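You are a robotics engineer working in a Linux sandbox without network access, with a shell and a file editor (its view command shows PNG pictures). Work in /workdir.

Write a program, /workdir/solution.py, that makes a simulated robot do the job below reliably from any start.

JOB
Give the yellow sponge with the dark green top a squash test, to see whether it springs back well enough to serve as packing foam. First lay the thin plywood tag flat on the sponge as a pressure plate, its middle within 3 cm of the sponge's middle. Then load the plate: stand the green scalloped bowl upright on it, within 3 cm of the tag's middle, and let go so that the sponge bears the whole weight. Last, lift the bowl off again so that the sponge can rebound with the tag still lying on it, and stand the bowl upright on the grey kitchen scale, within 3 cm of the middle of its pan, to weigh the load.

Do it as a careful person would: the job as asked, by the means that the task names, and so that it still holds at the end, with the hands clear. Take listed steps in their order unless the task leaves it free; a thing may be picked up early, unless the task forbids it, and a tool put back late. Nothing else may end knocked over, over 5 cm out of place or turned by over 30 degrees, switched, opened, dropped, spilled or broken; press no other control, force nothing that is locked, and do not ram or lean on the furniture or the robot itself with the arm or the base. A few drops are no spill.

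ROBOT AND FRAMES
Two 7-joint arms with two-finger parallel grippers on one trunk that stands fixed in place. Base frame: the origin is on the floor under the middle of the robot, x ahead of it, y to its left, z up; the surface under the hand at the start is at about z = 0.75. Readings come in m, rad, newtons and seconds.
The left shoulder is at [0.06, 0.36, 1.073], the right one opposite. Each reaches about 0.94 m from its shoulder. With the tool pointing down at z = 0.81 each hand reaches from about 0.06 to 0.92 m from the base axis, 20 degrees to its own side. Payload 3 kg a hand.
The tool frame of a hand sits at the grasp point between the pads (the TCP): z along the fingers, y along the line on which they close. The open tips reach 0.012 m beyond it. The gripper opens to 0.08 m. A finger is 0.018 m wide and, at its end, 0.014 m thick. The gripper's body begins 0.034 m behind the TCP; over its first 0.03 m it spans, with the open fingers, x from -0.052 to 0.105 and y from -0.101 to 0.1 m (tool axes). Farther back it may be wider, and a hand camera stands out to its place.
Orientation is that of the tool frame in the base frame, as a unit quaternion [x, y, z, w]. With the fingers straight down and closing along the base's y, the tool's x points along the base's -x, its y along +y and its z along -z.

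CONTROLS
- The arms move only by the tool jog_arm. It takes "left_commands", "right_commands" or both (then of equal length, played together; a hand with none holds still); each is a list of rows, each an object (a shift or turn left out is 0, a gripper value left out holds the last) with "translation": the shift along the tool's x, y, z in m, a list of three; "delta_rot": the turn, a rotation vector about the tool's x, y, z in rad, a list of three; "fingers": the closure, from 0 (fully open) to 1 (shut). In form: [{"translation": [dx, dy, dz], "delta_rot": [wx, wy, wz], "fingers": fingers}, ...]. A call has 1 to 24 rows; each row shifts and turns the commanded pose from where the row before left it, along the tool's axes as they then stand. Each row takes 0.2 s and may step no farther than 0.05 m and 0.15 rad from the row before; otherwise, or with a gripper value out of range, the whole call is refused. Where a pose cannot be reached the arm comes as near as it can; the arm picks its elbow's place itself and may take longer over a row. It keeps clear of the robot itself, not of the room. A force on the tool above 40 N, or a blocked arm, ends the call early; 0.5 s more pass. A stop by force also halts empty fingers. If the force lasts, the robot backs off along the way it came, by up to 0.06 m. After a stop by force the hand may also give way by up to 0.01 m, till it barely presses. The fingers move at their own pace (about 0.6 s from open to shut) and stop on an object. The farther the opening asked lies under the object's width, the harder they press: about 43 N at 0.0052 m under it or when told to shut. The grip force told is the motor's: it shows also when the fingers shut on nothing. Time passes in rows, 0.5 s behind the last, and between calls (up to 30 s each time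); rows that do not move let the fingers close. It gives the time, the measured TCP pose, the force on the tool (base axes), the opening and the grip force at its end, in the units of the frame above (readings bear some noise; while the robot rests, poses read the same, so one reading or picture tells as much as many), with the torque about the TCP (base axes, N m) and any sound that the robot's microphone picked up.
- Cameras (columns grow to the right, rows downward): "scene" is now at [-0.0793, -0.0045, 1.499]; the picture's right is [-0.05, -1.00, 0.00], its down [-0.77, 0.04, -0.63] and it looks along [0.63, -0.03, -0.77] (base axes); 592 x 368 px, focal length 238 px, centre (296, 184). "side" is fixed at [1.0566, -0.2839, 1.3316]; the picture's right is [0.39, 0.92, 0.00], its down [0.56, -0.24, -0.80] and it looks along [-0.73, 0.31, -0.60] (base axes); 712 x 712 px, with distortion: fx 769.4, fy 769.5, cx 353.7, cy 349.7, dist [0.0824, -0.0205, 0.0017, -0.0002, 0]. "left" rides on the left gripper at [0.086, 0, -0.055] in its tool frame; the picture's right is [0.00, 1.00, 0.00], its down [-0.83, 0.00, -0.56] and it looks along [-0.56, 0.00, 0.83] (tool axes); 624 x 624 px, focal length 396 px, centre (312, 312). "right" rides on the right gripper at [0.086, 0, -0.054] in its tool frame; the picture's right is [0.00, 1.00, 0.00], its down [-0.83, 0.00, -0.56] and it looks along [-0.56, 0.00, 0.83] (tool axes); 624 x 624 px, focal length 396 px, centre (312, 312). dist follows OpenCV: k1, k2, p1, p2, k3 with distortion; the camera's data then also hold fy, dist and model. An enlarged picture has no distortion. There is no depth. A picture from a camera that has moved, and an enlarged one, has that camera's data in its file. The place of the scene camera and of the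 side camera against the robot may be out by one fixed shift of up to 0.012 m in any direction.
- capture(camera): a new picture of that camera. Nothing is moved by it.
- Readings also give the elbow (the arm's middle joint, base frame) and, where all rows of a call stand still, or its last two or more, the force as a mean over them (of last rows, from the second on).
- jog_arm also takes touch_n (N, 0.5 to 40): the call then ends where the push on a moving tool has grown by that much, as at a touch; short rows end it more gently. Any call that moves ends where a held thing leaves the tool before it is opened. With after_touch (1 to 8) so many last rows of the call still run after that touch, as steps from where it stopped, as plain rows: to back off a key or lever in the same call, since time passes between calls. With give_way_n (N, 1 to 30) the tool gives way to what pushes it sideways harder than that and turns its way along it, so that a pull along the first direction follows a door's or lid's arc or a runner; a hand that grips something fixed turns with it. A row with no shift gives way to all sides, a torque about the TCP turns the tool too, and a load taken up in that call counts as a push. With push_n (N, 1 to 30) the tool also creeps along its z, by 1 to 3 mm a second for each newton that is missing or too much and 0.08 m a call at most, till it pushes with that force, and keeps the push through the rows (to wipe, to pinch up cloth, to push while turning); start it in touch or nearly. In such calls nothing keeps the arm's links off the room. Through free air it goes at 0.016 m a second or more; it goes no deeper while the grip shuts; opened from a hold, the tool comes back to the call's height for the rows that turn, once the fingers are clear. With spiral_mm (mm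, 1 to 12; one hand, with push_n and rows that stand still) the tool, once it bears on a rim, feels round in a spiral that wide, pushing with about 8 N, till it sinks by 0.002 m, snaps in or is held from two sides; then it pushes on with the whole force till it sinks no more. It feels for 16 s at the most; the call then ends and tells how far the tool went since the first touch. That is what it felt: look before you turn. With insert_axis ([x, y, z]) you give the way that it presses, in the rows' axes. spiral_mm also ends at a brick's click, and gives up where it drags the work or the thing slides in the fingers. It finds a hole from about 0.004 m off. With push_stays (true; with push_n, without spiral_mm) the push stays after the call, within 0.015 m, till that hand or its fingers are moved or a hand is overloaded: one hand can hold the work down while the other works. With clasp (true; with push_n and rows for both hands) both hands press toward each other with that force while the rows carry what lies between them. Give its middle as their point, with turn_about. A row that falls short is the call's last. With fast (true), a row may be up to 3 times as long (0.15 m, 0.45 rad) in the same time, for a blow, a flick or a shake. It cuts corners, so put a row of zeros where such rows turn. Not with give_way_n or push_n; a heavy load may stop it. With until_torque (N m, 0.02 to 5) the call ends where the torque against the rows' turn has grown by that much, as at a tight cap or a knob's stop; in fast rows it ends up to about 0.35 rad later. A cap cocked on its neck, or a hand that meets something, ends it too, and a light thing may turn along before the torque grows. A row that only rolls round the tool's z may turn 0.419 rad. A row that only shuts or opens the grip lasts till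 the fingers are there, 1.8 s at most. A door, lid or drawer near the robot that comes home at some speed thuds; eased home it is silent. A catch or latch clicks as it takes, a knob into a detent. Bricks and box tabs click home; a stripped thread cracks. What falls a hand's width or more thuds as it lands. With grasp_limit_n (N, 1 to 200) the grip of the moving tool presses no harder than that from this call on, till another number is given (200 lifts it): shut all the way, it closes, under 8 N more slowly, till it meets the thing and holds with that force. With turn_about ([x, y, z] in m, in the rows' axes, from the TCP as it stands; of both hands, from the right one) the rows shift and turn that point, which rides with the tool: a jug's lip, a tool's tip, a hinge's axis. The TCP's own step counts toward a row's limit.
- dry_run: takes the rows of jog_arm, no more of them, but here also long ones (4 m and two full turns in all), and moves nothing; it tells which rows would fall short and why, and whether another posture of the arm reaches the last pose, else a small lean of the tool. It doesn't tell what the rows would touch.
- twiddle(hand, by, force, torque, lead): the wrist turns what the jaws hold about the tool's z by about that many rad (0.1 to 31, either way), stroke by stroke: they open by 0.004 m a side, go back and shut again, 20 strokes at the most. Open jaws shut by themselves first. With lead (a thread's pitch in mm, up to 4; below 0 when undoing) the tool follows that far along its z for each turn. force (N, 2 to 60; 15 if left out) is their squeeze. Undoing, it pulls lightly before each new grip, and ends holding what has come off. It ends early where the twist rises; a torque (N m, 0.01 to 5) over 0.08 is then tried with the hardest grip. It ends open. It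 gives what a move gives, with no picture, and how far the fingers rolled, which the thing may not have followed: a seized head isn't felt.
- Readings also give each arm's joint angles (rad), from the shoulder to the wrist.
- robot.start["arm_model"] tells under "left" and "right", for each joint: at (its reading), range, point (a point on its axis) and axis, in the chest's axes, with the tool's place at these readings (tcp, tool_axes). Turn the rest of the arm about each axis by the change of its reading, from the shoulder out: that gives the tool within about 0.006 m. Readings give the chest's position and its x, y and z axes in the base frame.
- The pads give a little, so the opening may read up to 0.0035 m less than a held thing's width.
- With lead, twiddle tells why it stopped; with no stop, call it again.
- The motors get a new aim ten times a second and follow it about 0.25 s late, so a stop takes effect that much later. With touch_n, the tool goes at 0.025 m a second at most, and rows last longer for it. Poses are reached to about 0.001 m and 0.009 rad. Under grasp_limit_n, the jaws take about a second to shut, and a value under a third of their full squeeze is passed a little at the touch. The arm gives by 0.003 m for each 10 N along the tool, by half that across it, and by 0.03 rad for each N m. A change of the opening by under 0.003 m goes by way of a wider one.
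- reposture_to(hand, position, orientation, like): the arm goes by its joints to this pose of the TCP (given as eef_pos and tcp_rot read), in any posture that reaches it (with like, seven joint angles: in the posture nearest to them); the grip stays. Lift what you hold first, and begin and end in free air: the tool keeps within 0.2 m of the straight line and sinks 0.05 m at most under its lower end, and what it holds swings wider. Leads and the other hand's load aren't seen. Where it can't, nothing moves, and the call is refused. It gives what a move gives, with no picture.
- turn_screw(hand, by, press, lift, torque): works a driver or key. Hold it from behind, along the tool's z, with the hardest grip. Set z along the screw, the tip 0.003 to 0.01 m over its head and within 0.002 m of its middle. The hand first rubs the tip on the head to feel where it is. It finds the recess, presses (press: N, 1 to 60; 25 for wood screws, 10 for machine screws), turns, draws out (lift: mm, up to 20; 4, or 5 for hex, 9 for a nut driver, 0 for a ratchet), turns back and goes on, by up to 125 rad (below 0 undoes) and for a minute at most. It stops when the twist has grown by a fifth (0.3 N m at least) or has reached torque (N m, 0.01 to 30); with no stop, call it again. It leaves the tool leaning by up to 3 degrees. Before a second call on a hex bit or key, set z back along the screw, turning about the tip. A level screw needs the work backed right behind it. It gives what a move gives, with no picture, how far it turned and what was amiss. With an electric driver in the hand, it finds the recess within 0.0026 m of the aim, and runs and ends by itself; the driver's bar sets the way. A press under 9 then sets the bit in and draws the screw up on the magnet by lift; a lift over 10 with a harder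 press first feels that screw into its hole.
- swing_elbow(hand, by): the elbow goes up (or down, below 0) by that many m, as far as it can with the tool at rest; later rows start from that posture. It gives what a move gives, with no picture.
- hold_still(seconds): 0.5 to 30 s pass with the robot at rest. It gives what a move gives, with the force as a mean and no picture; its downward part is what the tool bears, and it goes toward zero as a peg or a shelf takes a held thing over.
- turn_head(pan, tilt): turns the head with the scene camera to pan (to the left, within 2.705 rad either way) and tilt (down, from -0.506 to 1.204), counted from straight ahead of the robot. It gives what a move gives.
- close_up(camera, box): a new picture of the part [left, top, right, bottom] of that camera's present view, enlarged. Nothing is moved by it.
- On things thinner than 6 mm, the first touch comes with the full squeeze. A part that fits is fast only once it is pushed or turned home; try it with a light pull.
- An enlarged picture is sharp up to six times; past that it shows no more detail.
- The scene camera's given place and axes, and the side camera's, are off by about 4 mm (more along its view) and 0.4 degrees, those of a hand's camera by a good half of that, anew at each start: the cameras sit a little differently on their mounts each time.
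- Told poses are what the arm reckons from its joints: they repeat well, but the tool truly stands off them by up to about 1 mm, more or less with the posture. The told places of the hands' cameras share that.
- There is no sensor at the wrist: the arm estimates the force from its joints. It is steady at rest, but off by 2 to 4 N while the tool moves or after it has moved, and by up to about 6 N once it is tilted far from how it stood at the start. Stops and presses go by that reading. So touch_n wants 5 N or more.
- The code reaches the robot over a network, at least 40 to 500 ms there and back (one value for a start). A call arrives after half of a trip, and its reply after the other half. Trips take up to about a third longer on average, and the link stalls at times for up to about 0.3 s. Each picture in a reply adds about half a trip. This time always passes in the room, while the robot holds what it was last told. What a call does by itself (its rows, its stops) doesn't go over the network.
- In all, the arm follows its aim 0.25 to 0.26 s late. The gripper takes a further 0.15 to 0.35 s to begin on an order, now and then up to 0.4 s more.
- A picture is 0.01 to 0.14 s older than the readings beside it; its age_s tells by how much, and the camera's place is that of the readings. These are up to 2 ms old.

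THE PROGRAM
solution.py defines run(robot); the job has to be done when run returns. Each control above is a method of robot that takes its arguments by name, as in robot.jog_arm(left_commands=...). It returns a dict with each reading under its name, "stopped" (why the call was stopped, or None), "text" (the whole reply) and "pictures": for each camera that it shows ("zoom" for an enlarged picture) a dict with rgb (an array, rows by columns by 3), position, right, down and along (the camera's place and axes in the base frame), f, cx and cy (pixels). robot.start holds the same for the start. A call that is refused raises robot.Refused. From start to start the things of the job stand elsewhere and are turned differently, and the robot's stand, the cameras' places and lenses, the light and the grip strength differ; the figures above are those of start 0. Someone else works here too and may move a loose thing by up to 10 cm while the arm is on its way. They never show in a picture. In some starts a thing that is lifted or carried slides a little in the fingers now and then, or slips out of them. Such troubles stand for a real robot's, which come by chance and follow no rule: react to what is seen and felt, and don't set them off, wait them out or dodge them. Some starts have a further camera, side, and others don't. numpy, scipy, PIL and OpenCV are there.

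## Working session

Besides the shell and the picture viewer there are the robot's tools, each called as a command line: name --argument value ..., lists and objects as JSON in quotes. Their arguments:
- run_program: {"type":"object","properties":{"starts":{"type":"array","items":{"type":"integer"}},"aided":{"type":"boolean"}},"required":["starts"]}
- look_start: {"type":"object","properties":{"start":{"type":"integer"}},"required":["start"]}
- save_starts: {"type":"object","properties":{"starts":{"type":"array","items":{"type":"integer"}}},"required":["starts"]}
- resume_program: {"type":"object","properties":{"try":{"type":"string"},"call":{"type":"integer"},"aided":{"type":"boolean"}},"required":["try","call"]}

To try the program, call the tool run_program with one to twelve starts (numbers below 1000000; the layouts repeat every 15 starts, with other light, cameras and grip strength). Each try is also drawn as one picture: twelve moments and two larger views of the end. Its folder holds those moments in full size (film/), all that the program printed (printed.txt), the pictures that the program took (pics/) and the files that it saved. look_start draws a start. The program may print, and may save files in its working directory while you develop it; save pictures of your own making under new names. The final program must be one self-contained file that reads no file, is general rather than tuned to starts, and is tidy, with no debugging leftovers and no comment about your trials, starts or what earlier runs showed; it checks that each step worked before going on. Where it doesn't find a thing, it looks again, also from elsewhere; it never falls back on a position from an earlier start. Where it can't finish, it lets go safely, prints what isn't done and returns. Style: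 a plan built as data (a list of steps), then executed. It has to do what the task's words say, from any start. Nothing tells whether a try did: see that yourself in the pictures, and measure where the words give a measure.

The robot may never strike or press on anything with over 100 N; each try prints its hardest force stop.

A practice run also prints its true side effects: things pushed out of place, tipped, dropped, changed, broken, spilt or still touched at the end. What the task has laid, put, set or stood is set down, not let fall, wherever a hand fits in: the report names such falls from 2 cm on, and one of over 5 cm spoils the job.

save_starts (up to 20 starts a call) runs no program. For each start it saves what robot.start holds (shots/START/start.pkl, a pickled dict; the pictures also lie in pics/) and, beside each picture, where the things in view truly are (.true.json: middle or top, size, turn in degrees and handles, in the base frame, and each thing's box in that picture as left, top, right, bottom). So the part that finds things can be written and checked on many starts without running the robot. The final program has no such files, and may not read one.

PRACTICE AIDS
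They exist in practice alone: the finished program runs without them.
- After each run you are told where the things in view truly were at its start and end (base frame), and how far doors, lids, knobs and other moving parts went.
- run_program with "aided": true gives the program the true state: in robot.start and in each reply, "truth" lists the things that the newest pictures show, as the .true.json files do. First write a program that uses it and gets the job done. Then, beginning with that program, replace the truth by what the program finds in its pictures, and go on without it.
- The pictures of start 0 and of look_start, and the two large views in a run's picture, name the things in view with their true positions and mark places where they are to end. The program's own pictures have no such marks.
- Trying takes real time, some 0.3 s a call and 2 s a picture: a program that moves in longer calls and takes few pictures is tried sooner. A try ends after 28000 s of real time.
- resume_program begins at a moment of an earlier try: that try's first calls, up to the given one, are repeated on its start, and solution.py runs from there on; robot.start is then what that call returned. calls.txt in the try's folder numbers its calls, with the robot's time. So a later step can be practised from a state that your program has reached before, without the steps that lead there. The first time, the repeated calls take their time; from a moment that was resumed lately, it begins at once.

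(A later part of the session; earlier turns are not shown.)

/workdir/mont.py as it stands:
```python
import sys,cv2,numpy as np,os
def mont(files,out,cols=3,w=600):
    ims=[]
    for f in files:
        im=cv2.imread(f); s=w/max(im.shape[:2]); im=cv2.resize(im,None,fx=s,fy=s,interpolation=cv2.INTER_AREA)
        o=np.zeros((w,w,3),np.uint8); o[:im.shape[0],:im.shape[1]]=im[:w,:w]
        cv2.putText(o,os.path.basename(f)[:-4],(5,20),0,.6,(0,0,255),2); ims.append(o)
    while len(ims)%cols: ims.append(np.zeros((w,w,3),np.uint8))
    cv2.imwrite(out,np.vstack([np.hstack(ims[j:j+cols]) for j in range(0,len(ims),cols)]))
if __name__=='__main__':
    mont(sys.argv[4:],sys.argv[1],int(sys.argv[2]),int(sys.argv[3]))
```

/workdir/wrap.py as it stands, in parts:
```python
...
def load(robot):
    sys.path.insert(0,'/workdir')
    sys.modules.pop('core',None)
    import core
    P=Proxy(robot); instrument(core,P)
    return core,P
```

View /workdir/runs/044_start11225/film.png

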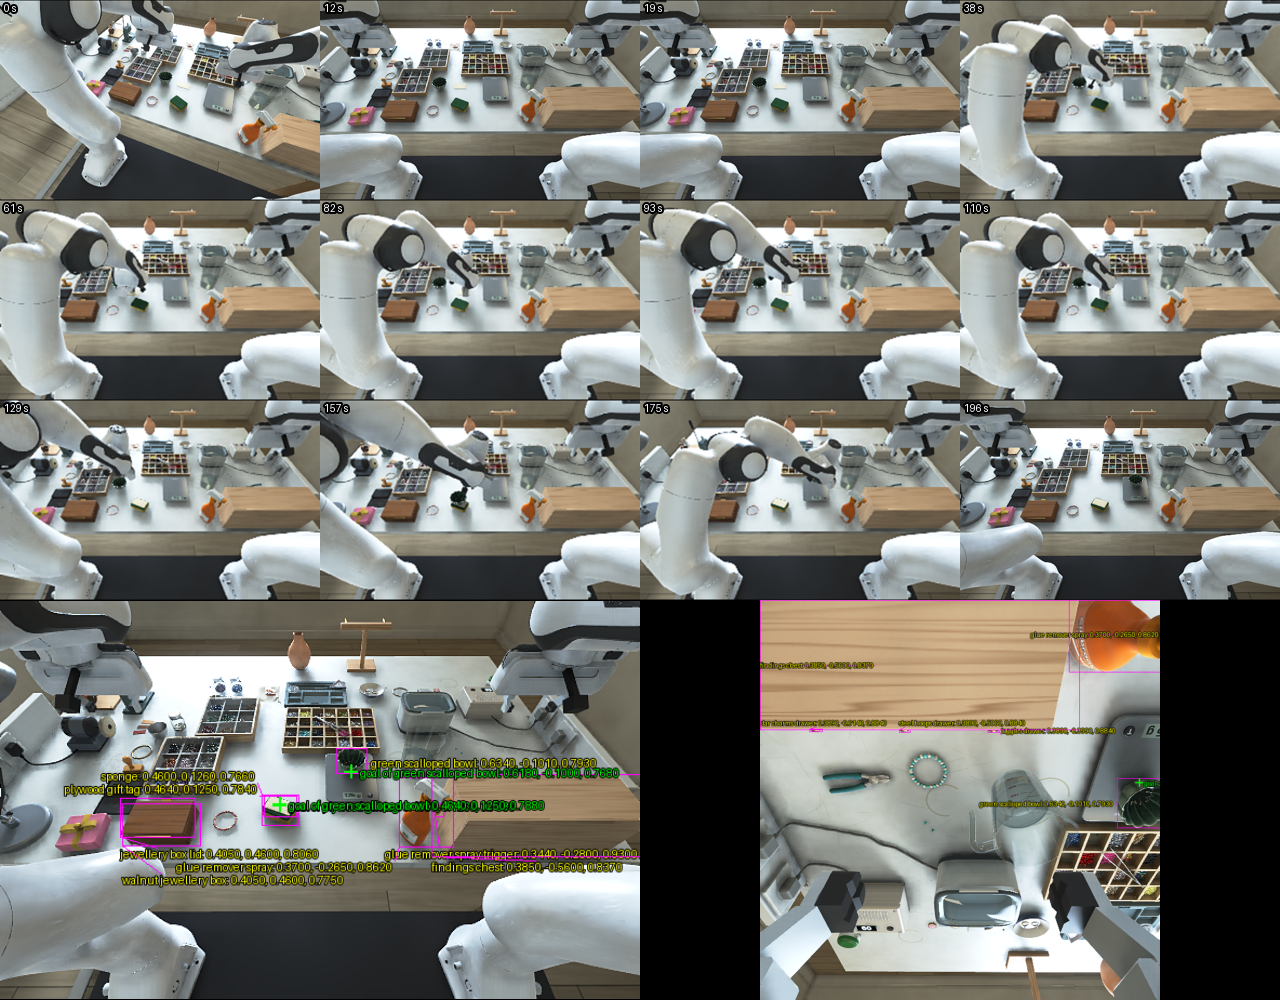

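```bash
cd /workdir && ls runs/044_start11225 runs/044_start11225/pics | head -80; cat runs/044_start11225/printed.txt; cat src/e_job.py
```

```text
runs/044_start11225:
calls.txt
film
film.png
pics
printed.txt
solution.py

runs/044_start11225/pics:
000_left.json
000_left.png
000_right.json
000_right.png
000_scene.json
000_scene.png
000_side.json
000_side.png
005_scene.json
005_scene.png
006_zoom.json
006_zoom.png
009_scene.json
009_scene.png
010_zoom.json
010_zoom.png
013_scene.json
013_scene.png
014_zoom.json
014_zoom.png
017_scene.json
017_scene.png
018_zoom.json
018_zoom.png
022_left.json
022_left.png
026_left.json
026_left.png
036_left.json
036_left.png
040_left.json
040_left.png
051_left.json
051_left.png
054_left.json
054_left.png
067_left.json
067_left.png
071_left.json
071_left.png
081_left.json
081_left.png
087_left.json
087_left.png
091_left.json
091_left.png
095_left.json
095_left.png
102_left.json
102_left.png
109_left.json
109_left.png
112_left.json
112_left.png
115_left.json
115_left.png
118_left.json
118_left.png
125_left.json
125_left.png
133_left.json
133_left.png
135_left.json
135_left.png
done: find the four things
setback: the tag wasn't where it had been
setback: the tag wasn't where it had been
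setback: the tag wasn't where it had been
setback: the tag slipped out of the fingers
done: lay the tag on the sponge
done: stand the bowl on the tag
done: let the sponge bear the bowl
done: stand the bowl on the scale
done: see that the tag still lies on the sponge
done: take the hands clear

# ---------------------------------------------------------------- the job

TRANSIT = TABLE + TALL + 0.03
HOVER = 0.13
NEAR = 0.05
TOLERANCE = 0.018
STRAY = 0.135
RESTS_ON = {SCALE: (), SPONGE: (), TAG: (SPONGE, SCALE), BOWL: (TAG, SPONGE, SCALE)}
BASES = {SCALE: (TABLE,), SPONGE: (TABLE,),
         TAG: (TABLE, TABLE + SCALE.height, TABLE + SPONGE.height),
         BOWL: (TABLE, TABLE + SCALE.height, TABLE + SPONGE.height + TAG.height)}


@dataclass(frozen=True)
class Hold:
    """A way to hold a thing: the TCP's offset from it along the hand's heading, and the grip.

    Where the thing leans, the fingers go deeper by `sink`, as it leaves room under it, and the hand
    rolls less by up to `give`, as the closing fingers turn the thing that far.
    """
    offset: tuple
    roll: float
    opening: float
    force: float
    gaps: tuple
    sink: float = 0.0
    give: float = 0.0
    drawback: float = 0.0

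    def aim(self, pose, yaw):
        """Where the tool has to be for the thing at this pose, which may lean."""
        lean = Rotation.from_rotvec(np.cross(UP, pose.axes[:, 2]) / np.sinc(pose.tilt / np.pi)).as_matrix()
        tool = Aim(Pose.level(0, 0, 0, yaw).place(self.offset), yaw, self.roll).pose
        aim = Aim.of(Pose(pose.at + lean @ tool.at, lean @ tool.axes), yaw).backed(-self.sink * pose.leans)
        limit = max(abs(self.roll), abs(aim.roll) - self.give)
        return replace(aim, roll=np.clip(aim.roll, -limit, limit))

    def origin(self, aim):
        """Where the held thing is when the tool is at this aim."""
        axes = aim.pose.axes @ Aim(aim.at, 0.0, self.roll).pose.axes.T
        return Pose(aim.at - axes @ self.offset, axes)

    def grips(self, gap):
        return self.gaps[0] < gap < self.gaps[1]


HOLDS = {
    TAG: [Hold((shift, 0, TIP + 0.0006), 0.0, opening, 25, (0.042, 0.051),
               sink=0.003, drawback=40 * abs(shift) + (opening < 0.07))
          for opening in (0.072, 0.06) for shift in (0, -0.012, 0.012, -0.024, 0.024)],
    BOWL: [Hold((0, side * 0.043, 0.043), side * 0.21, 0.036, 200, (0.0012, 0.012), sink=0.003, give=0.4)
           for side in (1, -1)],
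}


@dataclass(frozen=True)
class Stance:
    """The hand at a thing's place: its aim, the room around it, and how awkward that is."""
    aim: Aim
    yaw: float
    room: float
    cost: float


@dataclass(frozen=True)
class Move:
    """How a thing is taken and put down."""
    model: Model
    hold: Hold
    take: Stance
    put: Stance


@dataclass(frozen=True)
class Stroke:
    """A level way of the fingertips, the shift that it gives the tag, and the headings for the hand."""
    start: np.ndarray
    way: np.ndarray
    shift: np.ndarray
    yaws: np.ndarray


class Job:
    """The robot, what it knows of the things, and what it can do with them."""

    def __init__(self, robot):
        self.robot = robot
        self.readings = dict(robot.start)
        self.arms = [Arm(robot, self.readings, side) for side in ("left", "right")]
        self.places, self.sure_places = {}, {}
        self.clutter = np.zeros(GRID.shape[:2], np.float32)
        self.load = None
        self.touch_offset = 0.0
        self.failed_grips = 0
        self.drags_left = 3

    # ------------------------------------------------------------ looking

    def beneath(self, model, at):
        """The things that this one would rest on at this place."""
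        return [base for base, pose in self.places.items() if base in RESTS_ON[model]
                and (np.abs((at - pose.at) @ pose.axes)[:2] < base.body.max(0)[:2]).all()]

    def ground(self, model, at):
        return max([TABLE] + [self.places[base].at[2] + base.height for base in self.beneath(model, at)])

    def region(self, view, model):
        """Where the thing can be: near its last sure place, or else between the clutter and within reach.

        Without a sure place, what the view shows only at a grazing angle is left out.
        """
        if model in self.sure_places:
            return cells_near(self.sure_places[model].at, STRAY) & (self.clutter >= 0)
        in_reach = np.any([cells_near(arm.shoulder, arm.REACH) for arm in self.arms], 0)
        return (np.abs(self.clutter) < TALL / 2) & in_reach & cells_near(view.eye, 1.7 * (view.eye[2] - TABLE))

    def note(self, model, pose, sure=True):
        self.places[model] = pose
        if sure:
            self.sure_places[model] = pose

    def locate(self, view, model, wanted=True):
        """Looks for the thing in the view and notes its place; returns whether it was seen.

        A thing that isn't wanted is searched for only if its last place is in view.
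        Far from that place, only a clear fit counts.
        """
        last, leeway = self.places.get(model), STRAY if wanted else 0.02
        view.boxes = {box: self.places[box] for box in (SPONGE, SCALE) if box in self.places}
        matches = view.find(model, BASES[model], self.region(view, model), last, wanted or view.shows(last.at))
        match = next((match for match in matches
                      if match.clear or last is None or apart(match.pose.at, last.at) < leeway), None)
        if match is None:
            return False
        fitted = match.pose
        distance = np.linalg.norm(fitted.at - view.eye)

        def misfit(pose):
            lowest = pose.place(model.body)[:, 2].min()
            unsupported = not leans and abs(self.ground(model, pose.at) - lowest) > 0.005
            return abs(pose.at[2] - fitted.at[2]) + 0.08 * distance * unsupported

        leans = distance < 0.3 and match.in_view > 0.6 and fitted.leans
        rest = view.prop if leans else view.settle
        self.note(model, min((rest(model, fitted, base) for base in BASES[model]), key=misfit), match.clear)
        return True

    def allow_for_slide(self, view):
        """Corrects the hold where the bowl has slid down in the fingers and so shows more of its rim.

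        The slide is rated a little low, so that the bowl meets its base before it is let go.
        """
        hold = self.load.hold
        meant = hold.origin(self.arm.aim)
        match = view.fit(BOWL, replace(meant, at=meant.at - 0.006 * UP), reach=0.008)
        slide = meant.at[2] - match.pose.at[2] - 0.003
        if match.good and match.in_view > 0.45 and slide > 0.002:
            self.load = replace(self.load, hold=replace(hold, offset=tuple(hold.offset + min(slide, 0.01) * UP)))

    def look(self, *wanted):
        """Looks with the hand camera; returns whether all the wanted things were seen."""
        view = View(self.robot.capture(camera=self.arm.side)["pictures"][self.arm.side])
        view.hide_fingers(self.arm.aim.pose, self.arm.gap)
        hidden = []
        if self.load:
            held = self.load.model
            if held is BOWL:
                self.allow_for_slide(view)
            view.hide(self.load.hold.origin(self.arm.aim).place(held.body * [1.1, 1.05, 1] - 0.002 * UP), 4)
            hidden.append(held)
        if BOWL in self.places and BOWL not in hidden:
            hidden += self.beneath(BOWL, self.places[BOWL].at)
        seen = {model for model in RESTS_ON
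                if (model in wanted or model in self.places and model not in hidden)
                and self.locate(view, model, model in wanted)}
        return seen.issuperset(wanted)

    def overview(self):
        """The table as the head sees it, with the arms out of the way."""
        self.clear_hands()
        self.readings.update(self.robot.turn_head(pan=0.0, tilt=0.9))
        picture = self.robot.capture(camera="scene")["pictures"]["scene"]
        corners = View(picture).pixels(np.array([[x, y, TABLE] for x in (0.22, 0.85) for y in (-0.45, 0.45)]))
        box = np.clip([corners.min(0), corners.max(0)], 0, picture["rgb"].shape[1::-1])
        zoom = self.robot.close_up(camera="scene", box=box.astype(int).ravel().tolist())
        return View(zoom["pictures"]["zoom"])

    def search(self, *wanted):
        """Looks for the things with the head, and then with the hand from several places."""
        view = self.overview()
        missing = [model for model in wanted if not self.locate(view, model)]
        for x, y, yaw in ((0.50, 0.15, 0.0), (0.50, -0.12, -0.6), (0.38, 0.0, -1.6), (0.62, 0.05, -1.6)):
            if missing:
                self.travel(Aim(np.array([x, self.arm.sign * y, TRANSIT]), self.arm.sign * yaw, pitch=0.3), OPEN)
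                missing = [model for model in missing if not self.look(model)]
        for model in missing:
            self.sure_places.pop(model, None)
        if missing:
            raise Setback("can't see the " + ", the ".join(model.name for model in missing))
        return view

    def survey(self, *things):
        self.clutter = clutter_heights(self.search(*things), self.places)

    def knows(self, *things):
        return all(model in self.places for model in things)

    def spot_on(self, base):
        """Where a thing's underside belongs on this base."""
        pose = self.places[base]
        return Pose.level(*pose.place([MIDDLE_TO_PAN if base is SCALE else 0, 0, base.height]), pose.yaw)

    def rests_on(self, model, base):
        pose, spot = self.places[model], self.spot_on(base).at
        return not pose.leans and apart(pose.at, spot) < TOLERANCE and abs(pose.at[2] - spot[2]) < 0.008

    # ------------------------------------------------------------ choosing grips and ways

    def room_without(self, *models):
        return Room(self.clutter, {model: pose for model, pose in self.places.items() if model not in models})

    def room_for(self, model, pose):
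        """The room around the thing at this pose; what lies wholly under it is not in the hand's way."""
        under = [other for other, place in self.places.items()
                 if max((place.place(other.body) - pose.at) @ pose.axes[:, 2]) < 0.006]
        return self.room_without(model, *under, *self.beneath(model, pose.at))

    def moves(self, arm, model, pose, spot):
        """The ways for this arm to take the thing at the pose and put it at the spot, the best first."""
        now = arm.aim
        room, room_at_spot = self.room_for(model, pose), self.room_for(model, spot)
        take_step, put_step = (np.pi / 12, np.pi / 12) if model.round else (np.pi, np.pi / 4)

        def stances(hold, space, place, step):
            hand = hand_points(hold.opening)
            for yaw in arm.yaws(place.at, 0 if model.round else place.yaw, step):
                aim = hold.aim(place, yaw)
                free = min(space.around(aim.pose.place(hand)),
                           space.from_tall(aim.backed(HOVER).pose.place(hand)) + 0.01)
                cramped = 150 * max(0.0, 0.03 - free) + 20 * (free < 0.004)
                askew = 0 if model.round else abs(np.sin(yaw - place.yaw))
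                yield Stance(aim, yaw, free, cramped + 1.5 * askew + arm.strain(aim))

        def cost(move):
            take, put = move.take, move.put
            effort = 0.5 * abs(put.yaw - take.yaw) + 0.3 * abs(take.yaw - now.yaw) + abs(take.aim.roll - now.roll)
            return take.cost + put.cost + move.hold.drawback + effort

        moves = [Move(model, hold, take, put) for hold in HOLDS[model] for take, put in
                 product(stances(hold, room, pose, take_step), stances(hold, room_at_spot, spot, put_step))]
        return sorted(sorted(moves, key=cost)[:20],
                      key=lambda move: cost(move) + 300 * room.squeeze(move.take.aim, move.put.aim))

    def choose(self, model, pose, spot):
        """The best way within reach; changes to the other arm where the present one has none."""
        for arm in sorted(self.arms, key=lambda arm: arm is not self.arm):
            for move in self.moves(arm, model, pose, spot)[:8]:
                take, put = move.take.aim, move.put.aim
                if arm.reaches(take.backed(HOVER), take, put, put.backed(HOVER)):
                    if arm is not self.arm:
                        self.arm.park()
                        self.arm = arm
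                    return move
        self.failed_grips += 1
        self.search(model)
        raise Setback(f"no arm reaches both the {model.name} and its place")

    def travel(self, goal, gap):
        """Takes the empty hand to a raised aim, over the top of the clutter where that is in the way."""
        here, room = self.arm.aim, self.room_without()
        if goal.at[2] < TRANSIT - 0.01 and room.bars(goal, gap):
            raise Setback("the clutter leaves no room for the hand")
        if here.is_near(goal):
            self.arm.move(goal, gap=gap)
        elif here.at[2] < TRANSIT - 0.01 and room.squeeze(here, goal) < 0.004:
            self.arm.move(here.at_height(max(here.at[2], goal.at[2])), goal, gap=gap)
        else:
            self.arm.move(here.at_height(max(here.at[2], TRANSIT)), goal.at_height(TRANSIT), goal, gap=gap)

    # ------------------------------------------------------------ getting the tag into the open

    def tag_is_caught(self, spot):
        """Whether the tag lies on the table, or leans, with too little room for the hand."""
        pose = self.places[TAG]
        return ((pose.leans or pose.at[2] < TABLE + 0.005)
                and self.moves(self.arm, TAG, pose, spot)[0].take.room < 0.004 + 0.008 * self.failed_grips)

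    def slides(self, pose):
        """Strokes that drag the flat tag under the fingertips."""
        at = np.r_[pose.at[:2], TABLE + TAG.height + TIP]
        for length, heading in product((0.025, 0.04, 0.06, 0.08), np.radians(np.arange(0, 360, 30))):
< truncated lines 378-415 >
...[0])[1:]

    def free_tag(self):
        """Moves the tag into the open with the shut fingertips."""
        before = self.places[TAG]
        stroke, start = self.best_stroke(self.pushes(before) if before.leans else self.slides(before))
        self.travel(start.raised(HOVER), 0.0)
        self.arm.move(start.raised(0.055))
        if before.leans:
            if not self.arm.feel(start, 0.004):
                self.arm.feel(start.shifted(stroke.way), 0.004)
        elif not self.look(TAG) or apart(self.places[TAG].at, before.at) > 0.012:
            raise Setback("the tag has moved")
        else:
            self.arm.move(start.raised(0.02))
            if not self.arm.land(start):
                raise Setback("the fingertips didn't meet the tag")
            self.arm.jog(self.arm.rows([self.arm.aim.shifted(stroke.way)], 0.004, 0.1), push_n=7)
        self.note(TAG, Pose.level(*(before.at + stroke.shift)[:2], TABLE, before.yaw))
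        self.failed_grips = 0
        self.draw_back()

    def tag_is_snagged(self):
        """Whether the tag leans on top of the sponge, as it does when the sponge's edge holds its low end."""
        return self.places[TAG].leans and apart(self.places[TAG].at, self.places[SPONGE].at) < 0.025

    def unsnag_tag(self):
        """Presses the tag flat with the shut fingertips and draws its low end off the sponge's edge.

        The sponge may come along a little, so the number of such drags is limited.
        """
        if not self.drags_left:
            raise Setback("the tag stays snagged on the sponge")
        self.drags_left -= 1
        pose, room, shut = self.places[TAG], self.room_without(TAG, SPONGE), hand_points(0.0)
        flat = Pose.level(*pose.at[:2], self.ground(TAG, pose.at), pose.yaw)
        uphill = -pose.axes[:, 2] * [1, 1, 0] / np.sin(pose.tilt)
        at = flat.at + 0.005 * uphill + (TAG.height + TIP + self.touch_offset - 0.002) * UP
        start = max((Aim(at, yaw) for yaw in self.arm.yaws(at, pose.yaw, np.pi / 6)),
                    key=lambda aim: min(room.around(aim.pose.place(shut)), 0.03) - 0.008 * self.arm.strain(aim))
        self.travel(start.raised(HOVER), 0.0)
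        self.arm.move(start.raised(0.035))
        self.arm.feel(start, 0.003)
        if self.arm.aim.at[2] > at[2] + 0.004:
            raise Setback("the tag doesn't give way under the fingertips")
        self.arm.move(start, start.shifted(0.026 * uphill), step=0.003)
        self.note(TAG, replace(flat, at=flat.at + 0.026 * uphill))
        self.draw_back()

    # ------------------------------------------------------------ taking and putting

    def vantages(self, move):
        """Aims to look for the thing from: over its place, lower down, and its other sides."""
        place, room, hand = self.places[move.model].levelled(), self.room_without(), hand_points(OPEN)
        for aim in (move.take.aim.backed(HOVER), move.take.aim.backed(NEAR + 0.02)):
            if not room.bars(aim, move.hold.opening):
                yield aim
        for yaw in self.arm.yaws(place.at, move.take.yaw + np.pi / 3, 2 * np.pi / 3):
            aim = move.hold.aim(place, yaw).backed(HOVER)
            if room.from_tall(aim.pose.place(hand)) > 0.015 and self.arm.reaches(aim):
                yield aim

    def sight(self, move):
        """Looks for the thing around its place, and then all over the table."""
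        for aim in self.vantages(move):
            self.travel(aim, move.hold.opening)
            if self.look(move.model):
                return
        self.search(move.model)
        raise Setback(f"the {move.model.name} wasn't where it had been")

    def approach(self, model, spot):
        """Brings the open hand over the thing, for a grip that was chosen from what is seen there."""
        pose, seen_from = self.places[model], []
        move = self.choose(model, pose if model is BOWL else pose.levelled(), spot)
        for _ in range(5):
            self.sight(move)
            seen_from.append(self.arm.aim)
            if model is TAG and self.tag_is_snagged():
                self.unsnag_tag()
                seen_from.clear()
            elif model is TAG and self.tag_is_caught(spot):
                self.free_tag()
                seen_from.clear()
            move = self.choose(model, self.places[model], spot)
            hover = move.take.aim.backed(HOVER)
            if any(hover.is_near(aim) for aim in seen_from):
                if not hover.is_near(self.arm.aim):
                    self.travel(hover, move.hold.opening)
                return move
        raise Setback(f"the {model.name} offers no grip")

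    def take(self, move):
        """Closes the fingers on the thing, once a look from close by agrees on its place."""
        model, hold, before = move.model, move.hold, self.places[move.model]
        self.arm.move(move.take.aim.backed(HOVER - 0.02), move.take.aim.backed(NEAR), gap=hold.opening)
        if not self.look(model) or np.linalg.norm(self.places[model].at - before.at) > 0.009:
            raise Setback(f"the {model.name} has moved")
        pose = self.places[model]
        reach = self.reach_down if model is TAG and not pose.leans else self.reach_astride
        if reach(hold.aim(pose, move.take.yaw)):
            self.arm.set_gap(0.0, grasp_limit_n=hold.force)
        if not hold.grips(self.arm.gap):
            self.failed_grips += 1
            self.arm.set_gap(min(OPEN, max(hold.opening, self.arm.gap + 0.012)))
            raise Setback(f"the fingers didn't get hold of the {model.name}")
        self.load, self.failed_grips = move, 0

    def reach_down(self, grip):
        """Brings the fingertips just clear of what the tag lies on; returns whether they got there."""
        self.arm.move(grip.raised(0.018), step=0.02)
        on_table = self.places[TAG].at[2] < TABLE + 0.005
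        if self.arm.land(grip) if on_table else self.arm.feel(grip.raised(0.004), 0.004):
            height = self.arm.aim.at[2] - grip.at[2]
            if height > 0.004:
                return False
            self.touch_offset = height
        spare = 0.0003 if on_table else max(0.0, 0.0012 - 0.0006 * self.failed_grips)
        self.arm.move(grip.raised(self.touch_offset + spare), step=0.002)
        return True

    def reach_astride(self, grip):
        """Brings the fingers astride a rim or a leaning plate; returns whether they got there."""
        self.arm.move(grip.backed(0.028), step=0.02)
        return not self.arm.feel(grip, 0.004) or np.linalg.norm(self.arm.aim.at - grip.at) < 0.004

    def check_load(self):
        """Raises a setback, and notes where to look for the thing, if it has left the fingers."""
        model, hold = self.load.model, self.load.hold
        if not hold.grips(self.arm.gap) or "left the tool" in (self.readings["stopped"] or ""):
            below = hold.origin(self.arm.aim)
            self.note(model, Pose.level(*below.at[:2], self.ground(model, below.at), below.yaw))
            self.load = None
            raise Setback(f"the {model.name} slipped out of the fingers")

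    def carry(self, aim):
        try:
            self.arm.move(aim, step=0.025)
        finally:
            self.check_load()

    def carry_to(self, goal):
        """Carries the load to a raised aim, a little above whatever lies on the way."""
        model, hold, here = self.load.model, self.load.hold, self.arm.aim
        shadow = np.vstack([hold.origin(aim).place(model.body) for aim in [here] + here.way_to(goal, 0.02, 0.3)])
        lowest = hold.origin(here).place(model.body)[:, 2].min()
        height = here.at[2] + max(0.0, self.room_without(model).top_under(shadow) + 0.022 - lowest)
        if height > here.at[2] + 0.002:
            self.carry(here.at_height(height))
        self.carry(goal.at_height(max(height, goal.at[2])))
        if height > goal.at[2] + 0.005:
            self.carry(goal)

    def bring_over(self, base):
        """Carries the load over the base, till a look from there agrees on the base's place."""
        for height in (0.055 if self.load.model is TAG else 0.04, 0.10, 0.10):
            spot = self.spot_on(base)
            self.carry_to(self.load.hold.aim(spot, self.load.put.yaw).raised(height))
            if self.look(base) and apart(spot.at, self.spot_on(base).at) < 0.025:
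                return
        self.set_aside()
        self.search(base)
        raise Setback(f"the {base.name} wasn't where it had been")

    def put(self, aim):
        """Lowers the load onto its base and lets go."""
        if self.load.model is TAG:
            self.carry(aim.raised(0.012))
            touched = self.arm.feel(aim.raised(self.touch_offset + 0.0015), 0.002)
            self.check_load()
            if touched:
                self.carry(self.arm.aim.raised(0.002))
        else:
            self.carry(aim.raised(0.025))
            self.lower_bowl(aim)
        self.let_go(aim)

    def lower_bowl(self, aim):
        """Lowers the bowl till it stands. A soft base may give way without being felt."""
        last = np.inf
        for _ in range(4):
            far = self.arm.aim.at[2] > aim.at[2] + 0.009
            touched = far and self.arm.feel(aim.raised(0.007), 0.003) or self.arm.feel(aim.raised(-0.004), 0.0015)
            self.check_load()
            height = self.arm.aim.at[2] - aim.at[2]
            if not touched or height < 0.002 or last - height < 0.002:
                return
            last = height

    def let_go(self, aim):
        model, hold = self.load.model, self.load.hold
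        self.arm.set_gap(0.06 if model is TAG else 0.032)
        self.note(model, hold.origin(aim))
        self.load = None
        self.draw_back()

    def draw_back(self):
        here = self.arm.aim
        distance = TABLE + HOVER + (0.07 if abs(here.roll) > 0.1 else 0.035) - here.at[2]
        if distance > 0.02:
            self.arm.move(here.backed(0.01), here.backed(0.03), here.backed(max(distance, 0.04)), step=0.025)

    def set_aside(self):
        """Puts the load down on a free part of the table, where it leaves the hand room at the other things."""
        model, hold, taken = self.load.model, self.load.hold, self.load.take
        room, hand = self.room_without(model), hand_points(hold.opening)

        def merit(spot):
            aim = hold.aim(spot, taken.yaw)
            free = min(room.around(spot.place(model.body * [1, 1, 0])), room.around(aim.pose.place(hand)) + 0.02)
            away = min(apart(spot.at, pose.at) for other, pose in self.places.items() if other is not model)
            return (4 * min(free, 0.045) + 0.5 * min(away, 0.18) - 10 * room.squeeze(self.arm.aim, aim)
                    - 0.1 * apart(aim.at, taken.aim.at) - 0.01 * self.arm.strain(aim))

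        spots = [Pose.level(*at, TABLE, taken.yaw) for at in GRID[::6, ::6].reshape(-1, 2)
                 if apart(at, taken.aim.at) < 0.35]
        spot = max(spots, key=lambda spot: (room.over_table(spot.place(1.5 * model.body)), merit(spot)))
        self.carry_to(hold.aim(spot, taken.yaw).raised(0.03))
        self.put(hold.aim(spot, taken.yaw))

    def set_down(self):
        """Lowers the load onto whatever is under it and lets go."""
        self.arm.feel(self.arm.aim.at_height(TABLE + self.load.hold.offset[2] - 0.003), 0.003)
        self.let_go(self.arm.aim)

    # ------------------------------------------------------------ the actions of the plan

    def transfer(self, model, base):
        """Takes the thing, puts it on the middle of the base and looks at the outcome."""
        move = self.approach(model, self.spot_on(base))
        self.take(move)
        self.bring_over(base)
        if base is TAG and not self.rests_on(TAG, SPONGE):
            raise Setback("the tag has left the middle of the sponge")
        self.put(self.load.hold.aim(self.spot_on(base), move.put.yaw))
        if not self.look(model):
            self.search(model)

    def leave_loaded(self, model, base):
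        """Keeps the hand off while the base bears the thing, then sees that it still stands."""
        self.readings.update(self.robot.hold_still(seconds=3))
        if not self.look(model):
            self.search(model)

    def inspect(self, model, base):
        """Looks at the thing and its base from above."""
        spot = self.spot_on(base)
        self.travel(self.moves(self.arm, model, spot, spot)[0].put.aim.backed(HOVER), OPEN)
        if not self.look(base, model):
            self.search(base, model)

    def clear_hands(self):
        for arm in self.arms:
            arm.park()

    def hands_clear(self):
        return self.load is None and all(arm.aim.at[2] > TRANSIT for arm in self.arms)


# ---------------------------------------------------------------- the plan

@dataclass(frozen=True)
class Step:
    """An action and the check of its result, both on `things`. It builds on the steps in `needs`."""
    title: str
    action: Callable
    check: Callable
    things: tuple = ()
    needs: tuple = ()
    tries: int = 4


FIND = Step("find the four things", Job.survey, Job.knows, (SCALE, SPONGE, TAG, BOWL))
LAY = Step("lay the tag on the sponge", Job.transfer, Job.rests_on, (TAG, SPONGE), tries=20)
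LOAD = Step("stand the bowl on the tag", Job.transfer, Job.rests_on, (BOWL, TAG), (LAY,), tries=14)
BEAR = Step("let the sponge bear the bowl", Job.leave_loaded, Job.rests_on, (BOWL, TAG), (LAY, LOAD))
WEIGH = Step("stand the bowl on the scale", Job.transfer, Job.rests_on, (BOWL, SCALE), tries=14)
INSPECT = Step("see that the tag still lies on the sponge", Job.inspect, Job.rests_on, (TAG, SPONGE), (LAY,))
CLEAR = Step("take the hands clear", Job.clear_hands, Job.hands_clear)
PLAN = [FIND, LAY, LOAD, BEAR, WEIGH, INSPECT, CLEAR]


def attempt(job, action, *things):
    """Runs an action; returns whether it came to its end."""
    try:
        action(job, *things)
        return True
    except (Setback, job.robot.Refused) as reason:
        print("setback:", reason)
        return False


def recover(job):
    """Puts down what the hand still holds and draws the hand back."""
    for way in (Job.set_aside, Job.set_down):
        if job.load:
            attempt(job, way)
    attempt(job, Job.draw_back)


def run(robot):
    job, tries, index = Job(robot), Counter(), 0
    while index < len(PLAN) and tries[index] < PLAN[index].tries:
        step = PLAN[index]
        tries[index] += 1
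        if attempt(job, step.action, *step.things) and step.check(job, *step.things):
            print("done:", step.title)
            index += 1
        else:
            recover(job)
            undone = [earlier for earlier in step.needs if not earlier.check(job, *earlier.things)]
            index = PLAN.index(undone[0]) if undone else index
    if index < len(PLAN):
        attempt(job, Job.clear_hands)
        print("not done:", "; ".join(step.title for step in PLAN[index:]
                                     if step is not CLEAR or not job.hands_clear()))
```

```bash
cd /workdir && P=runs/044_start11225/pics; python mont.py /tmp/m.png 4 400 $P/018_zoom.png $P/022_left.png $P/026_left.png $P/036_left.png $P/040_left.png $P/051_left.png $P/054_left.png $P/067_left.png $P/071_left.png $P/081_left.png $P/087_left.png $P/091_left.png; for f in 022 026 036 040 051 054 067 071 081; do python -c "
import json;d=json.load(open('$P/${f}_left.json'));print('$f',{k:d[k] for k in d if k in('position','along')})"; done
```

```text
022 {'position': [0.6348, 0.2248, 0.9467], 'along': [-0.0081, -0.564, -0.8258]}
026 {'position': [0.5614, 0.1809, 0.8737], 'along': [0.4867, -0.2816, -0.827]}
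036 {'position': [0.5664, 0.1587, 0.947], 'along': [0.0021, -0.5634, -0.8261]}
040 {'position': [0.5282, 0.1095, 0.8738], 'along': [0.3099, 0.4703, -0.8263]}
051 {'position': [0.5825, 0.1739, 0.9487], 'along': [-0.0388, -0.5601, -0.8275]}
054 {'position': [0.5819, 0.1689, 0.8664], 'along': [-0.0255, -0.5663, -0.8238]}
067 {'position': [0.5822, 0.1809, 0.9468], 'along': [-0.0291, -0.5598, -0.8282]}
071 {'position': [0.5851, 0.1867, 0.8668], 'along': [-0.0299, -0.5661, -0.8238]}
081 {'position': [0.4965, 0.2014, 0.904], 'along': [-0.241, -0.5082, -0.8268]}
```

View /tmp/m.png

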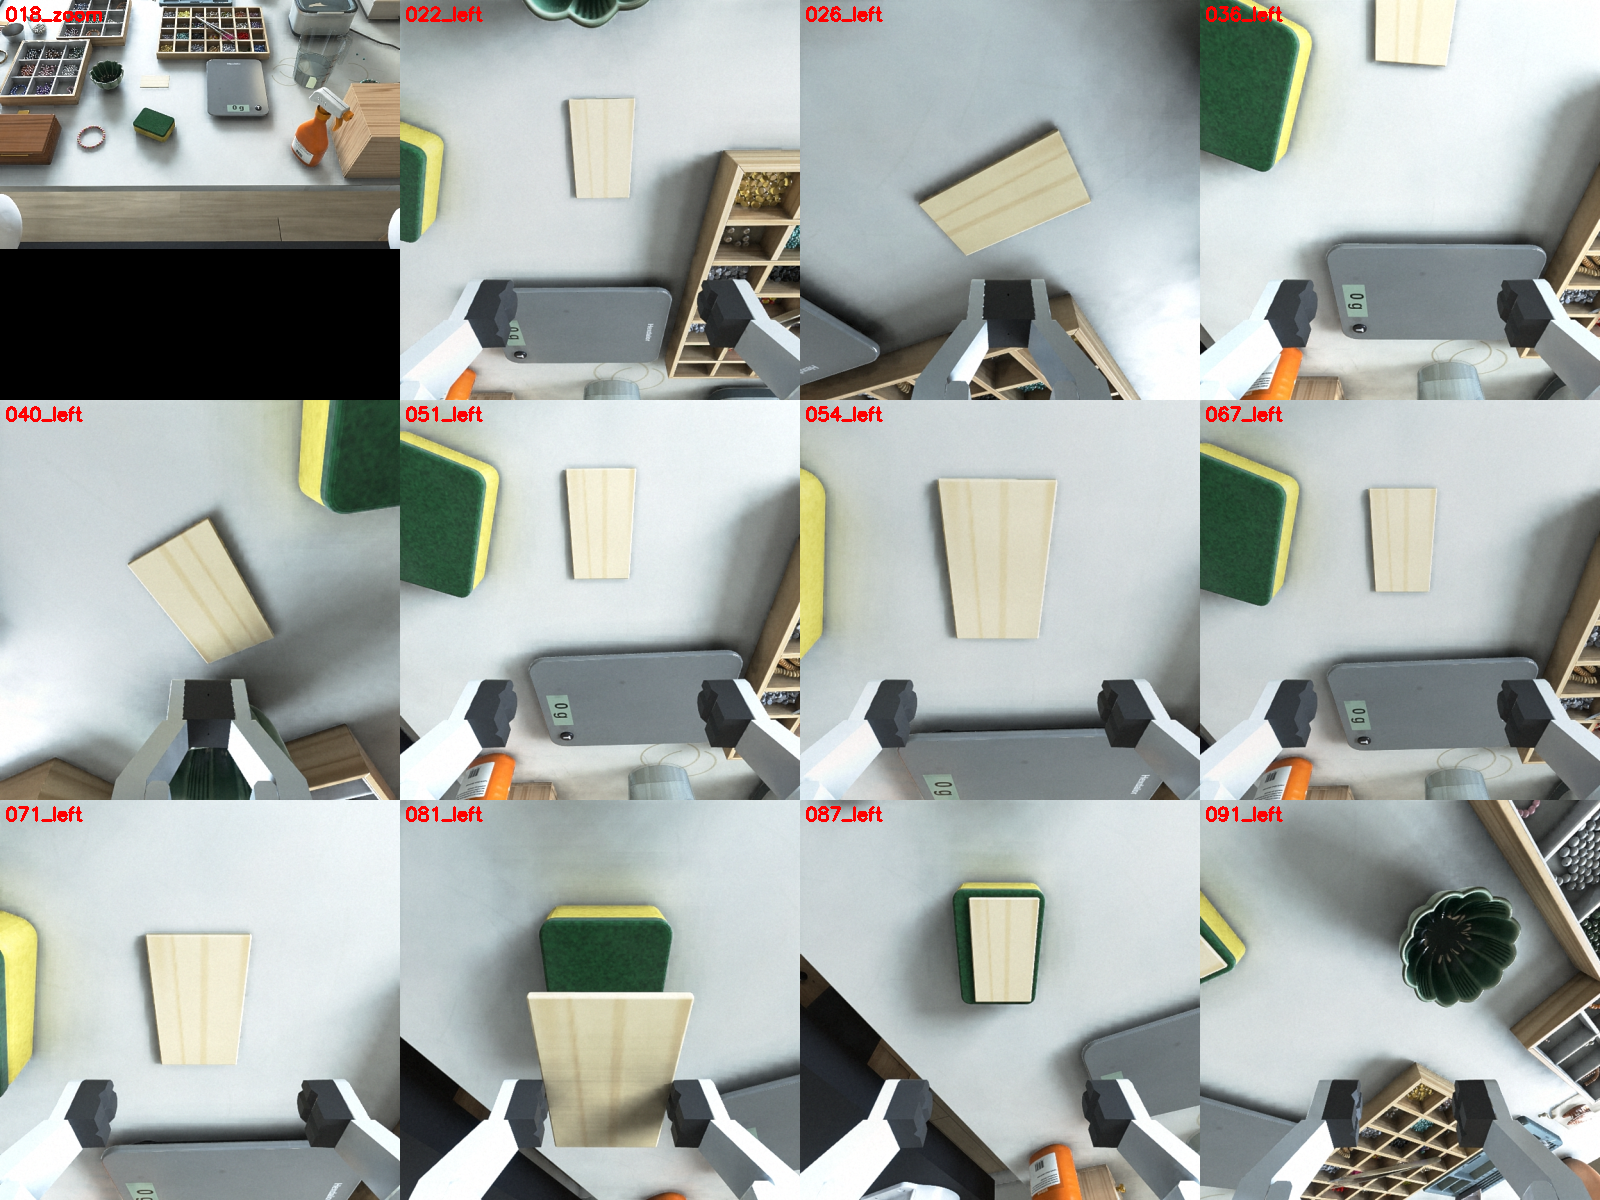

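```bash
cd /workdir && cat src/c_room.py; cat src/d_arm.py; sed -n 372,420p src/e_job.py; ls v; cat v/pk.py
```

```text
# ---------------------------------------------------------------- room for the hand

TALL = 0.26
LEVELS = np.arange(0, 0.11, 0.004)


def disc(size):
    return cv2.getStructuringElement(cv2.MORPH_ELLIPSE, (size, size))


def clutter_heights(view, places):
    """For each cell of the table, how high something other than the job's things may stand there.

    One picture tells no heights, so all that is bulky counts as tall, and all that is thin as flat.
    Cells in front of the table's edge get a negative height.
    """
    light, tint = view.layers["light"], view.layers["tint"]
    sharp = np.abs(light - cv2.GaussianBlur(light, (0, 0), 1.5)) > 0.035
    beside_edge = cv2.dilate(sharp.astype(np.uint8), disc(15)) > 0
    busy = (sharp | (tint > 0.2) | (beside_edge & (light < -0.42))).astype(np.uint8)
    busy = cv2.morphologyEx(busy, cv2.MORPH_CLOSE, disc(5))
    bare = cv2.morphologyEx(1 - busy, cv2.MORPH_OPEN, disc(11)).astype(np.float32)
    for model, pose in places.items():
        hull = cv2.convexHull(view.pixels(pose.place(model.body)).astype(np.int32))
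        cv2.fillConvexPoly(bare, hull, 1)
        cv2.polylines(bare, [hull], True, 1, 15)
    taken = (view.read(bare, view.pixels(grid_at(TABLE))) < 0.5).astype(np.uint8)
    pale = view.read("light", view.pixels(grid_at(TABLE))) > -0.3
    front_edge = np.argmax((pale & (taken == 0)).mean(1) > 0.3)
    taken[:front_edge + 3] = 0
    bulky = cv2.dilate(cv2.morphologyEx(taken, cv2.MORPH_OPEN, disc(9)), disc(3))
    heights = np.maximum(bulky * TALL, cv2.morphologyEx(taken, cv2.MORPH_OPEN, disc(3)) * 0.01)
    heights[:front_edge + 3] = -TABLE
    return heights


class Room:
    """The free space over the table, between the clutter and the given things."""

    def __init__(self, clutter, places):
        self.table = clutter >= 0
        heights = np.maximum(clutter, 0).astype(np.float32)
        for model, pose in places.items():
            body = pose.place(model.body)
            patch = np.zeros_like(heights)
            cv2.fillConvexPoly(patch, cv2.convexHull(cells_of(body)[:, ::-1].copy()),
                               body[:, 2].max() - TABLE)
            heights = np.maximum(heights, patch)
        self.low_things = cv2.dilate(heights * (heights < TALL / 2), disc(7))
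        self.distances = np.ones((len(LEVELS), *heights.shape), np.float32)
        for index, level in enumerate(LEVELS):
            taken = (heights > max(level - 0.002, 0.005)).astype(np.uint8)
            outside, inside = (cv2.distanceTransform(part, cv2.DIST_L2, 3) for part in (1 - taken, taken))
            self.distances[index] = np.minimum((outside - inside - 0.5) * CELL, 1.0)

    def around(self, points):
        """How far the points are, sideways, from anything that reaches up to their height."""
        if points[:, 2].min() < TABLE - 0.001:
            return points[:, 2].min() - TABLE
        level = np.clip((points[:, 2] - TABLE) // LEVELS[1], 0, len(LEVELS) - 1).astype(int)
        return float(self.distances[(level, *cells_of(points).T)].min())

    def from_tall(self, points):
        return float(self.distances[(-1, *cells_of(points).T)].min())

    def bars(self, aim, gap):
        """Whether the hand would be deeper in tall clutter than the map's generous outlines can account for."""
        return self.from_tall(aim.pose.place(hand_points(gap))) < -0.035

    def squeeze(self, start, goal):
        """How much nearer than is wanted the hand comes to something tall between two aims."""
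        hand = hand_points(OPEN)
        rooms = [self.from_tall(aim.pose.place(hand)) for aim in [start] + start.way_to(goal, 0.04, 0.3)]
        return max(0.0, min(0.015, rooms[0], rooms[-1]) - min(rooms))

    def over_table(self, points):
        return bool(self.table[tuple(cells_of(points).T)].all())

    def top_under(self, points):
        return TABLE + float(self.low_things[tuple(cells_of(points).T)].max())


def hand_points(gap):
    """Points on the outside of the hand, in its tool frame."""
    def sheet(xs, ys, z):
        return [(x, y, z) for x in np.linspace(*xs) for y in np.linspace(*ys)]

    points = (sheet((-0.03, 0.03, 4), (-0.101, 0.101, 13), -0.036)
              + sheet((-0.052, 0.105, 10), (-0.026, 0.026, 4), -0.034)
              + sheet((-0.055, 0.055, 5), (-0.055, 0.055, 5), -0.10))
    for side in (-1, 1):
        for z, thickness in ((0.012, 0.014), (-0.005, 0.018), (-0.02, 0.026)):
            points += sheet((-0.009, 0.009, 2), (side * gap / 2, side * (gap / 2 + thickness), 2), z)
    return np.array(points)


# ---------------------------------------------------------------- the arms

class Setback(Exception):
    """Something didn't go as meant; the step can be tried again."""


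POINTING_DOWN = np.diag([-1.0, 1.0, -1.0])
TIP = 0.012
OPEN = 0.08


@dataclass(frozen=True, eq=False)
class Aim:
    """A pose of the tool: its heading, and its roll and pitch away from pointing straight down."""
    at: np.ndarray
    yaw: float
    roll: float = 0.0
    pitch: float = 0.0

    @staticmethod
    def of(pose, near):
        """The aim for this pose of the tool, with its heading within half a turn of `near`."""
        yaw, roll, pitch = Rotation.from_matrix(pose.axes @ POINTING_DOWN).as_euler("ZXY")
        return Aim(pose.at, near + (yaw - near + np.pi) % (2 * np.pi) - np.pi, -roll, pitch)

    @property
    def angles(self):
        return np.array([self.yaw, self.roll, self.pitch])

    @property
    def pose(self):
        return Pose(self.at, Rotation.from_euler("ZXY", self.angles * [1, -1, 1]).as_matrix() @ POINTING_DOWN)

    def shifted(self, by):
        return replace(self, at=self.at + by)

    def raised(self, by):
        return self.shifted(by * UP)

    def at_height(self, z):
        return self.raised(z - self.at[2])

    def backed(self, by):
        return self.shifted(-by * self.pose.axes[:, 2])

    def is_near(self, other):
        return apart(self.at, other.at) < 0.035 and np.abs(self.angles - other.angles).max() < 0.3

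    def way_to(self, goal, step, turn):
        """Evenly spaced aims up to the goal."""
        shift, swing = goal.at - self.at, goal.angles - self.angles
        count = max(1, int(np.ceil(max(np.linalg.norm(shift) / step, np.linalg.norm(swing) / turn))))
        return [Aim(self.at + shift * share, *(self.angles + swing * share))
                for share in np.arange(1, count + 1) / count]


class Arm:
    """One arm. `readings` is shared by both arms and always holds the newest ones."""
    YAW_RANGE = 2.5
    REACH = 0.83

    def __init__(self, robot, readings, side):
        self.robot, self.readings, self.side = robot, readings, side
        self.sign = 1 if side == "left" else -1
        self.shoulder = np.array([0.06, 0.36 * self.sign])
        self.rest = Aim(np.array([0.46, 0.44 * self.sign, TABLE + 0.38]), 0.0)
        self.unreached = []

    @property
    def gap(self):
        return self.readings[self.side + "_finger_gap"]

    @property
    def aim(self):
        at = np.array(self.readings[self.side + "_eef_pos"])
        axes = Rotation.from_quat(self.readings[self.side + "_tcp_rot"]).as_matrix()
        return Aim.of(Pose(at, axes), self.easy_yaw(at))

    def easy_yaw(self, at):
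        """The heading at which the wrist is in the middle of its range."""
        x, y = at[:2] - self.shoulder
        return np.arctan2(y, x) - self.sign * np.pi / 4

    def yaws(self, at, start, step):
        """The headings start + n * step that the wrist allows at this place."""
        easy = self.easy_yaw(at)
        first, last = ((easy + way * self.YAW_RANGE - start) / step for way in (-1, 1))
        return start + step * np.arange(np.ceil(first), np.floor(last) + 1)

    def strain(self, aim):
        """Grows as the wrist twists, leans or nears the other arm, and where the arm fell short before."""
        stretch = apart(aim.backed(0.21).at, self.shoulder)
        to_other = apart(aim.backed(0.3).at, self.shoulder * [1, -1])
        return ((aim.yaw - self.easy_yaw(aim.at)) ** 2 / 8 + 10 * (aim.roll ** 2 + aim.pitch ** 2)
                + 20 * max(0.0, stretch - 0.72) + 40 * max(0.0, 0.3 - to_other)
                + 5 * sum(aim.is_near(other) for other in self.unreached))

    def rows(self, aims, step, turn):
        way = [self.aim]
        for aim in aims:
            way += way[-1].way_to(aim, step, turn)
        poses = [aim.pose for aim in way]
        return [{"translation": ((after.at - before.at) @ before.axes).tolist(),
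                 "delta_rot": Rotation.from_matrix(before.axes.T @ after.axes).as_rotvec().tolist()}
                for before, after in zip(poses, poses[1:])]

    def jog(self, rows, **options):
        """Plays the rows; returns why they were stopped, or None."""
        for first in range(0, len(rows), 24):
            self.readings.update(self.robot.jog_arm(**{self.side + "_commands": rows[first:first + 24]},
                                                    **options))
            if self.readings["stopped"]:
                return self.readings["stopped"]
        return None

    def move(self, *aims, step=0.04, gap=None):
        """Goes through the aims in free air and makes sure of arriving."""
        rows = self.rows(aims, step, 0.14)
        if gap is not None:
            rows[0]["fingers"] = 1 - gap / OPEN
        stopped = self.jog(rows)
        if not stopped and np.linalg.norm(self.aim.at - aims[-1].at) > 0.004:
            stopped = self.jog(self.rows(aims[-1:], step, 0.14))
        if stopped:
            raise Setback(stopped)
        if np.linalg.norm(self.aim.at - aims[-1].at) > 0.008 or not self.aim.is_near(aims[-1]):
            self.unreached.append(aims[-1])
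            raise Setback("the hand fell short of its aim")

    def feel(self, aim, step):
        """Goes slowly toward the aim; returns whether something was touched on the way."""
        return bool(self.jog(self.rows([aim], step, 0.05), touch_n=5))

    def land(self, aim):
        """Like `feel`, onto a hard surface at about the aim's height."""
        return self.feel(aim.raised(0.003), 0.003) or self.feel(aim.raised(-0.005), 0.0005)

    def set_gap(self, gap, **options):
        self.jog([{"fingers": 1 - gap / OPEN}], **options)

    def reaches(self, *aims):
        reply = self.robot.dry_run(**{self.side + "_commands": self.rows(aims, 0.5, 1.5)})
        return "every row is in reach" in reply["text"]

    def park(self):
        here = self.aim
        if np.linalg.norm(here.at - self.rest.at) > 0.01:
            self.move(here.at_height(max(here.at[2], TRANSIT + 0.03)), self.rest)

        self.arm.move(start.raised(0.035))
        self.arm.feel(start, 0.003)
        if self.arm.aim.at[2] > at[2] + 0.004:
            raise Setback("the tag doesn't give way under the fingertips")
        self.arm.move(start, start.shifted(0.026 * uphill), step=0.003)
        self.note(TAG, replace(flat, at=flat.at + 0.026 * uphill))
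        self.draw_back()

    # ------------------------------------------------------------ taking and putting

    def vantages(self, move):
        """Aims to look for the thing from: over its place, lower down, and its other sides."""
        place, room, hand = self.places[move.model].levelled(), self.room_without(), hand_points(OPEN)
        for aim in (move.take.aim.backed(HOVER), move.take.aim.backed(NEAR + 0.02)):
            if not room.bars(aim, move.hold.opening):
                yield aim
        for yaw in self.arm.yaws(place.at, move.take.yaw + np.pi / 3, 2 * np.pi / 3):
            aim = move.hold.aim(place, yaw).backed(HOVER)
            if room.from_tall(aim.pose.place(hand)) > 0.015 and self.arm.reaches(aim):
                yield aim

    def sight(self, move):
        """Looks for the thing around its place, and then all over the table."""
        for aim in self.vantages(move):
            self.travel(aim, move.hold.opening)
            if self.look(move.model):
                return
        self.search(move.model)
        raise Setback(f"the {move.model.name} wasn't where it had been")

    def approach(self, model, spot):
        """Brings the open hand over the thing, for a grip that was chosen from what is seen there."""
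        pose, seen_from = self.places[model], []
        move = self.choose(model, pose if model is BOWL else pose.levelled(), spot)
        for _ in range(5):
            self.sight(move)
            seen_from.append(self.arm.aim)
            if model is TAG and self.tag_is_snagged():
                self.unsnag_tag()
                seen_from.clear()
            elif model is TAG and self.tag_is_caught(spot):
                self.free_tag()
                seen_from.clear()
            move = self.choose(model, self.places[model], spot)
            hover = move.take.aim.backed(HOVER)
            if any(hover.is_near(aim) for aim in seen_from):
                if not hover.is_near(self.arm.aim):
                    self.travel(hover, move.hold.opening)
                return move
a.png
b.png
bowl.png
bright.py
core_old.py
d3.py
d4.py
d5.py
dbg.py
dbg2.py
first.py
flutes.py
flutes2.py
inhand.py
inhand2.py
inhand3.py
inhand_xy.py
m.png
m2.png
mid.py
pk.py
reg_bowl.py
rooms.py
sc.py
sc0.png
sc1.png
sc2.png
scale.png
show.py
sponge.png
st.py
t493.py
tag.png
tipped.py
wedge.py
import sys,glob,pickle,cv2,numpy as np,os
# pk.py out cols width run:from:to[:step] ...
out,cols,w=sys.argv[1],int(sys.argv[2]),int(sys.argv[3]); ims=[]
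for a in sys.argv[4:]:
    r,t0,t1,*st=a.split(':'); fs=[]
    for f in sorted(glob.glob(f'runs/{r}/*.pkl')):
        d=pickle.load(open(f,'rb')); t=d['last']['time_s']
        if float(t0)<=t<=float(t1): fs.append((f,d,t))
    for f,d,t in fs[::int(st[0]) if st else 1]:
        p=list(d['pictures'].values())[-1]; im=p['rgb'][...,::-1]; s=w/max(im.shape[:2]); im=cv2.resize(im,None,fx=s,fy=s,interpolation=cv2.INTER_AREA)
        o=np.zeros((w,w,3),np.uint8); o[:im.shape[0],:im.shape[1]]=im[:w,:w]
        cv2.putText(o,f"{r.split('start')[1]}:{os.path.basename(f)[:3]} t{t:.0f}",(5,20),0,.6,(0,0,255),2); ims.append(o)
while len(ims)%cols: ims.append(np.zeros((w,w,3),np.uint8))
cv2.imwrite(out,np.vstack([np.hstack(ims[j:j+cols]) for j in range(0,len(ims),cols)])); print(len(ims))
```

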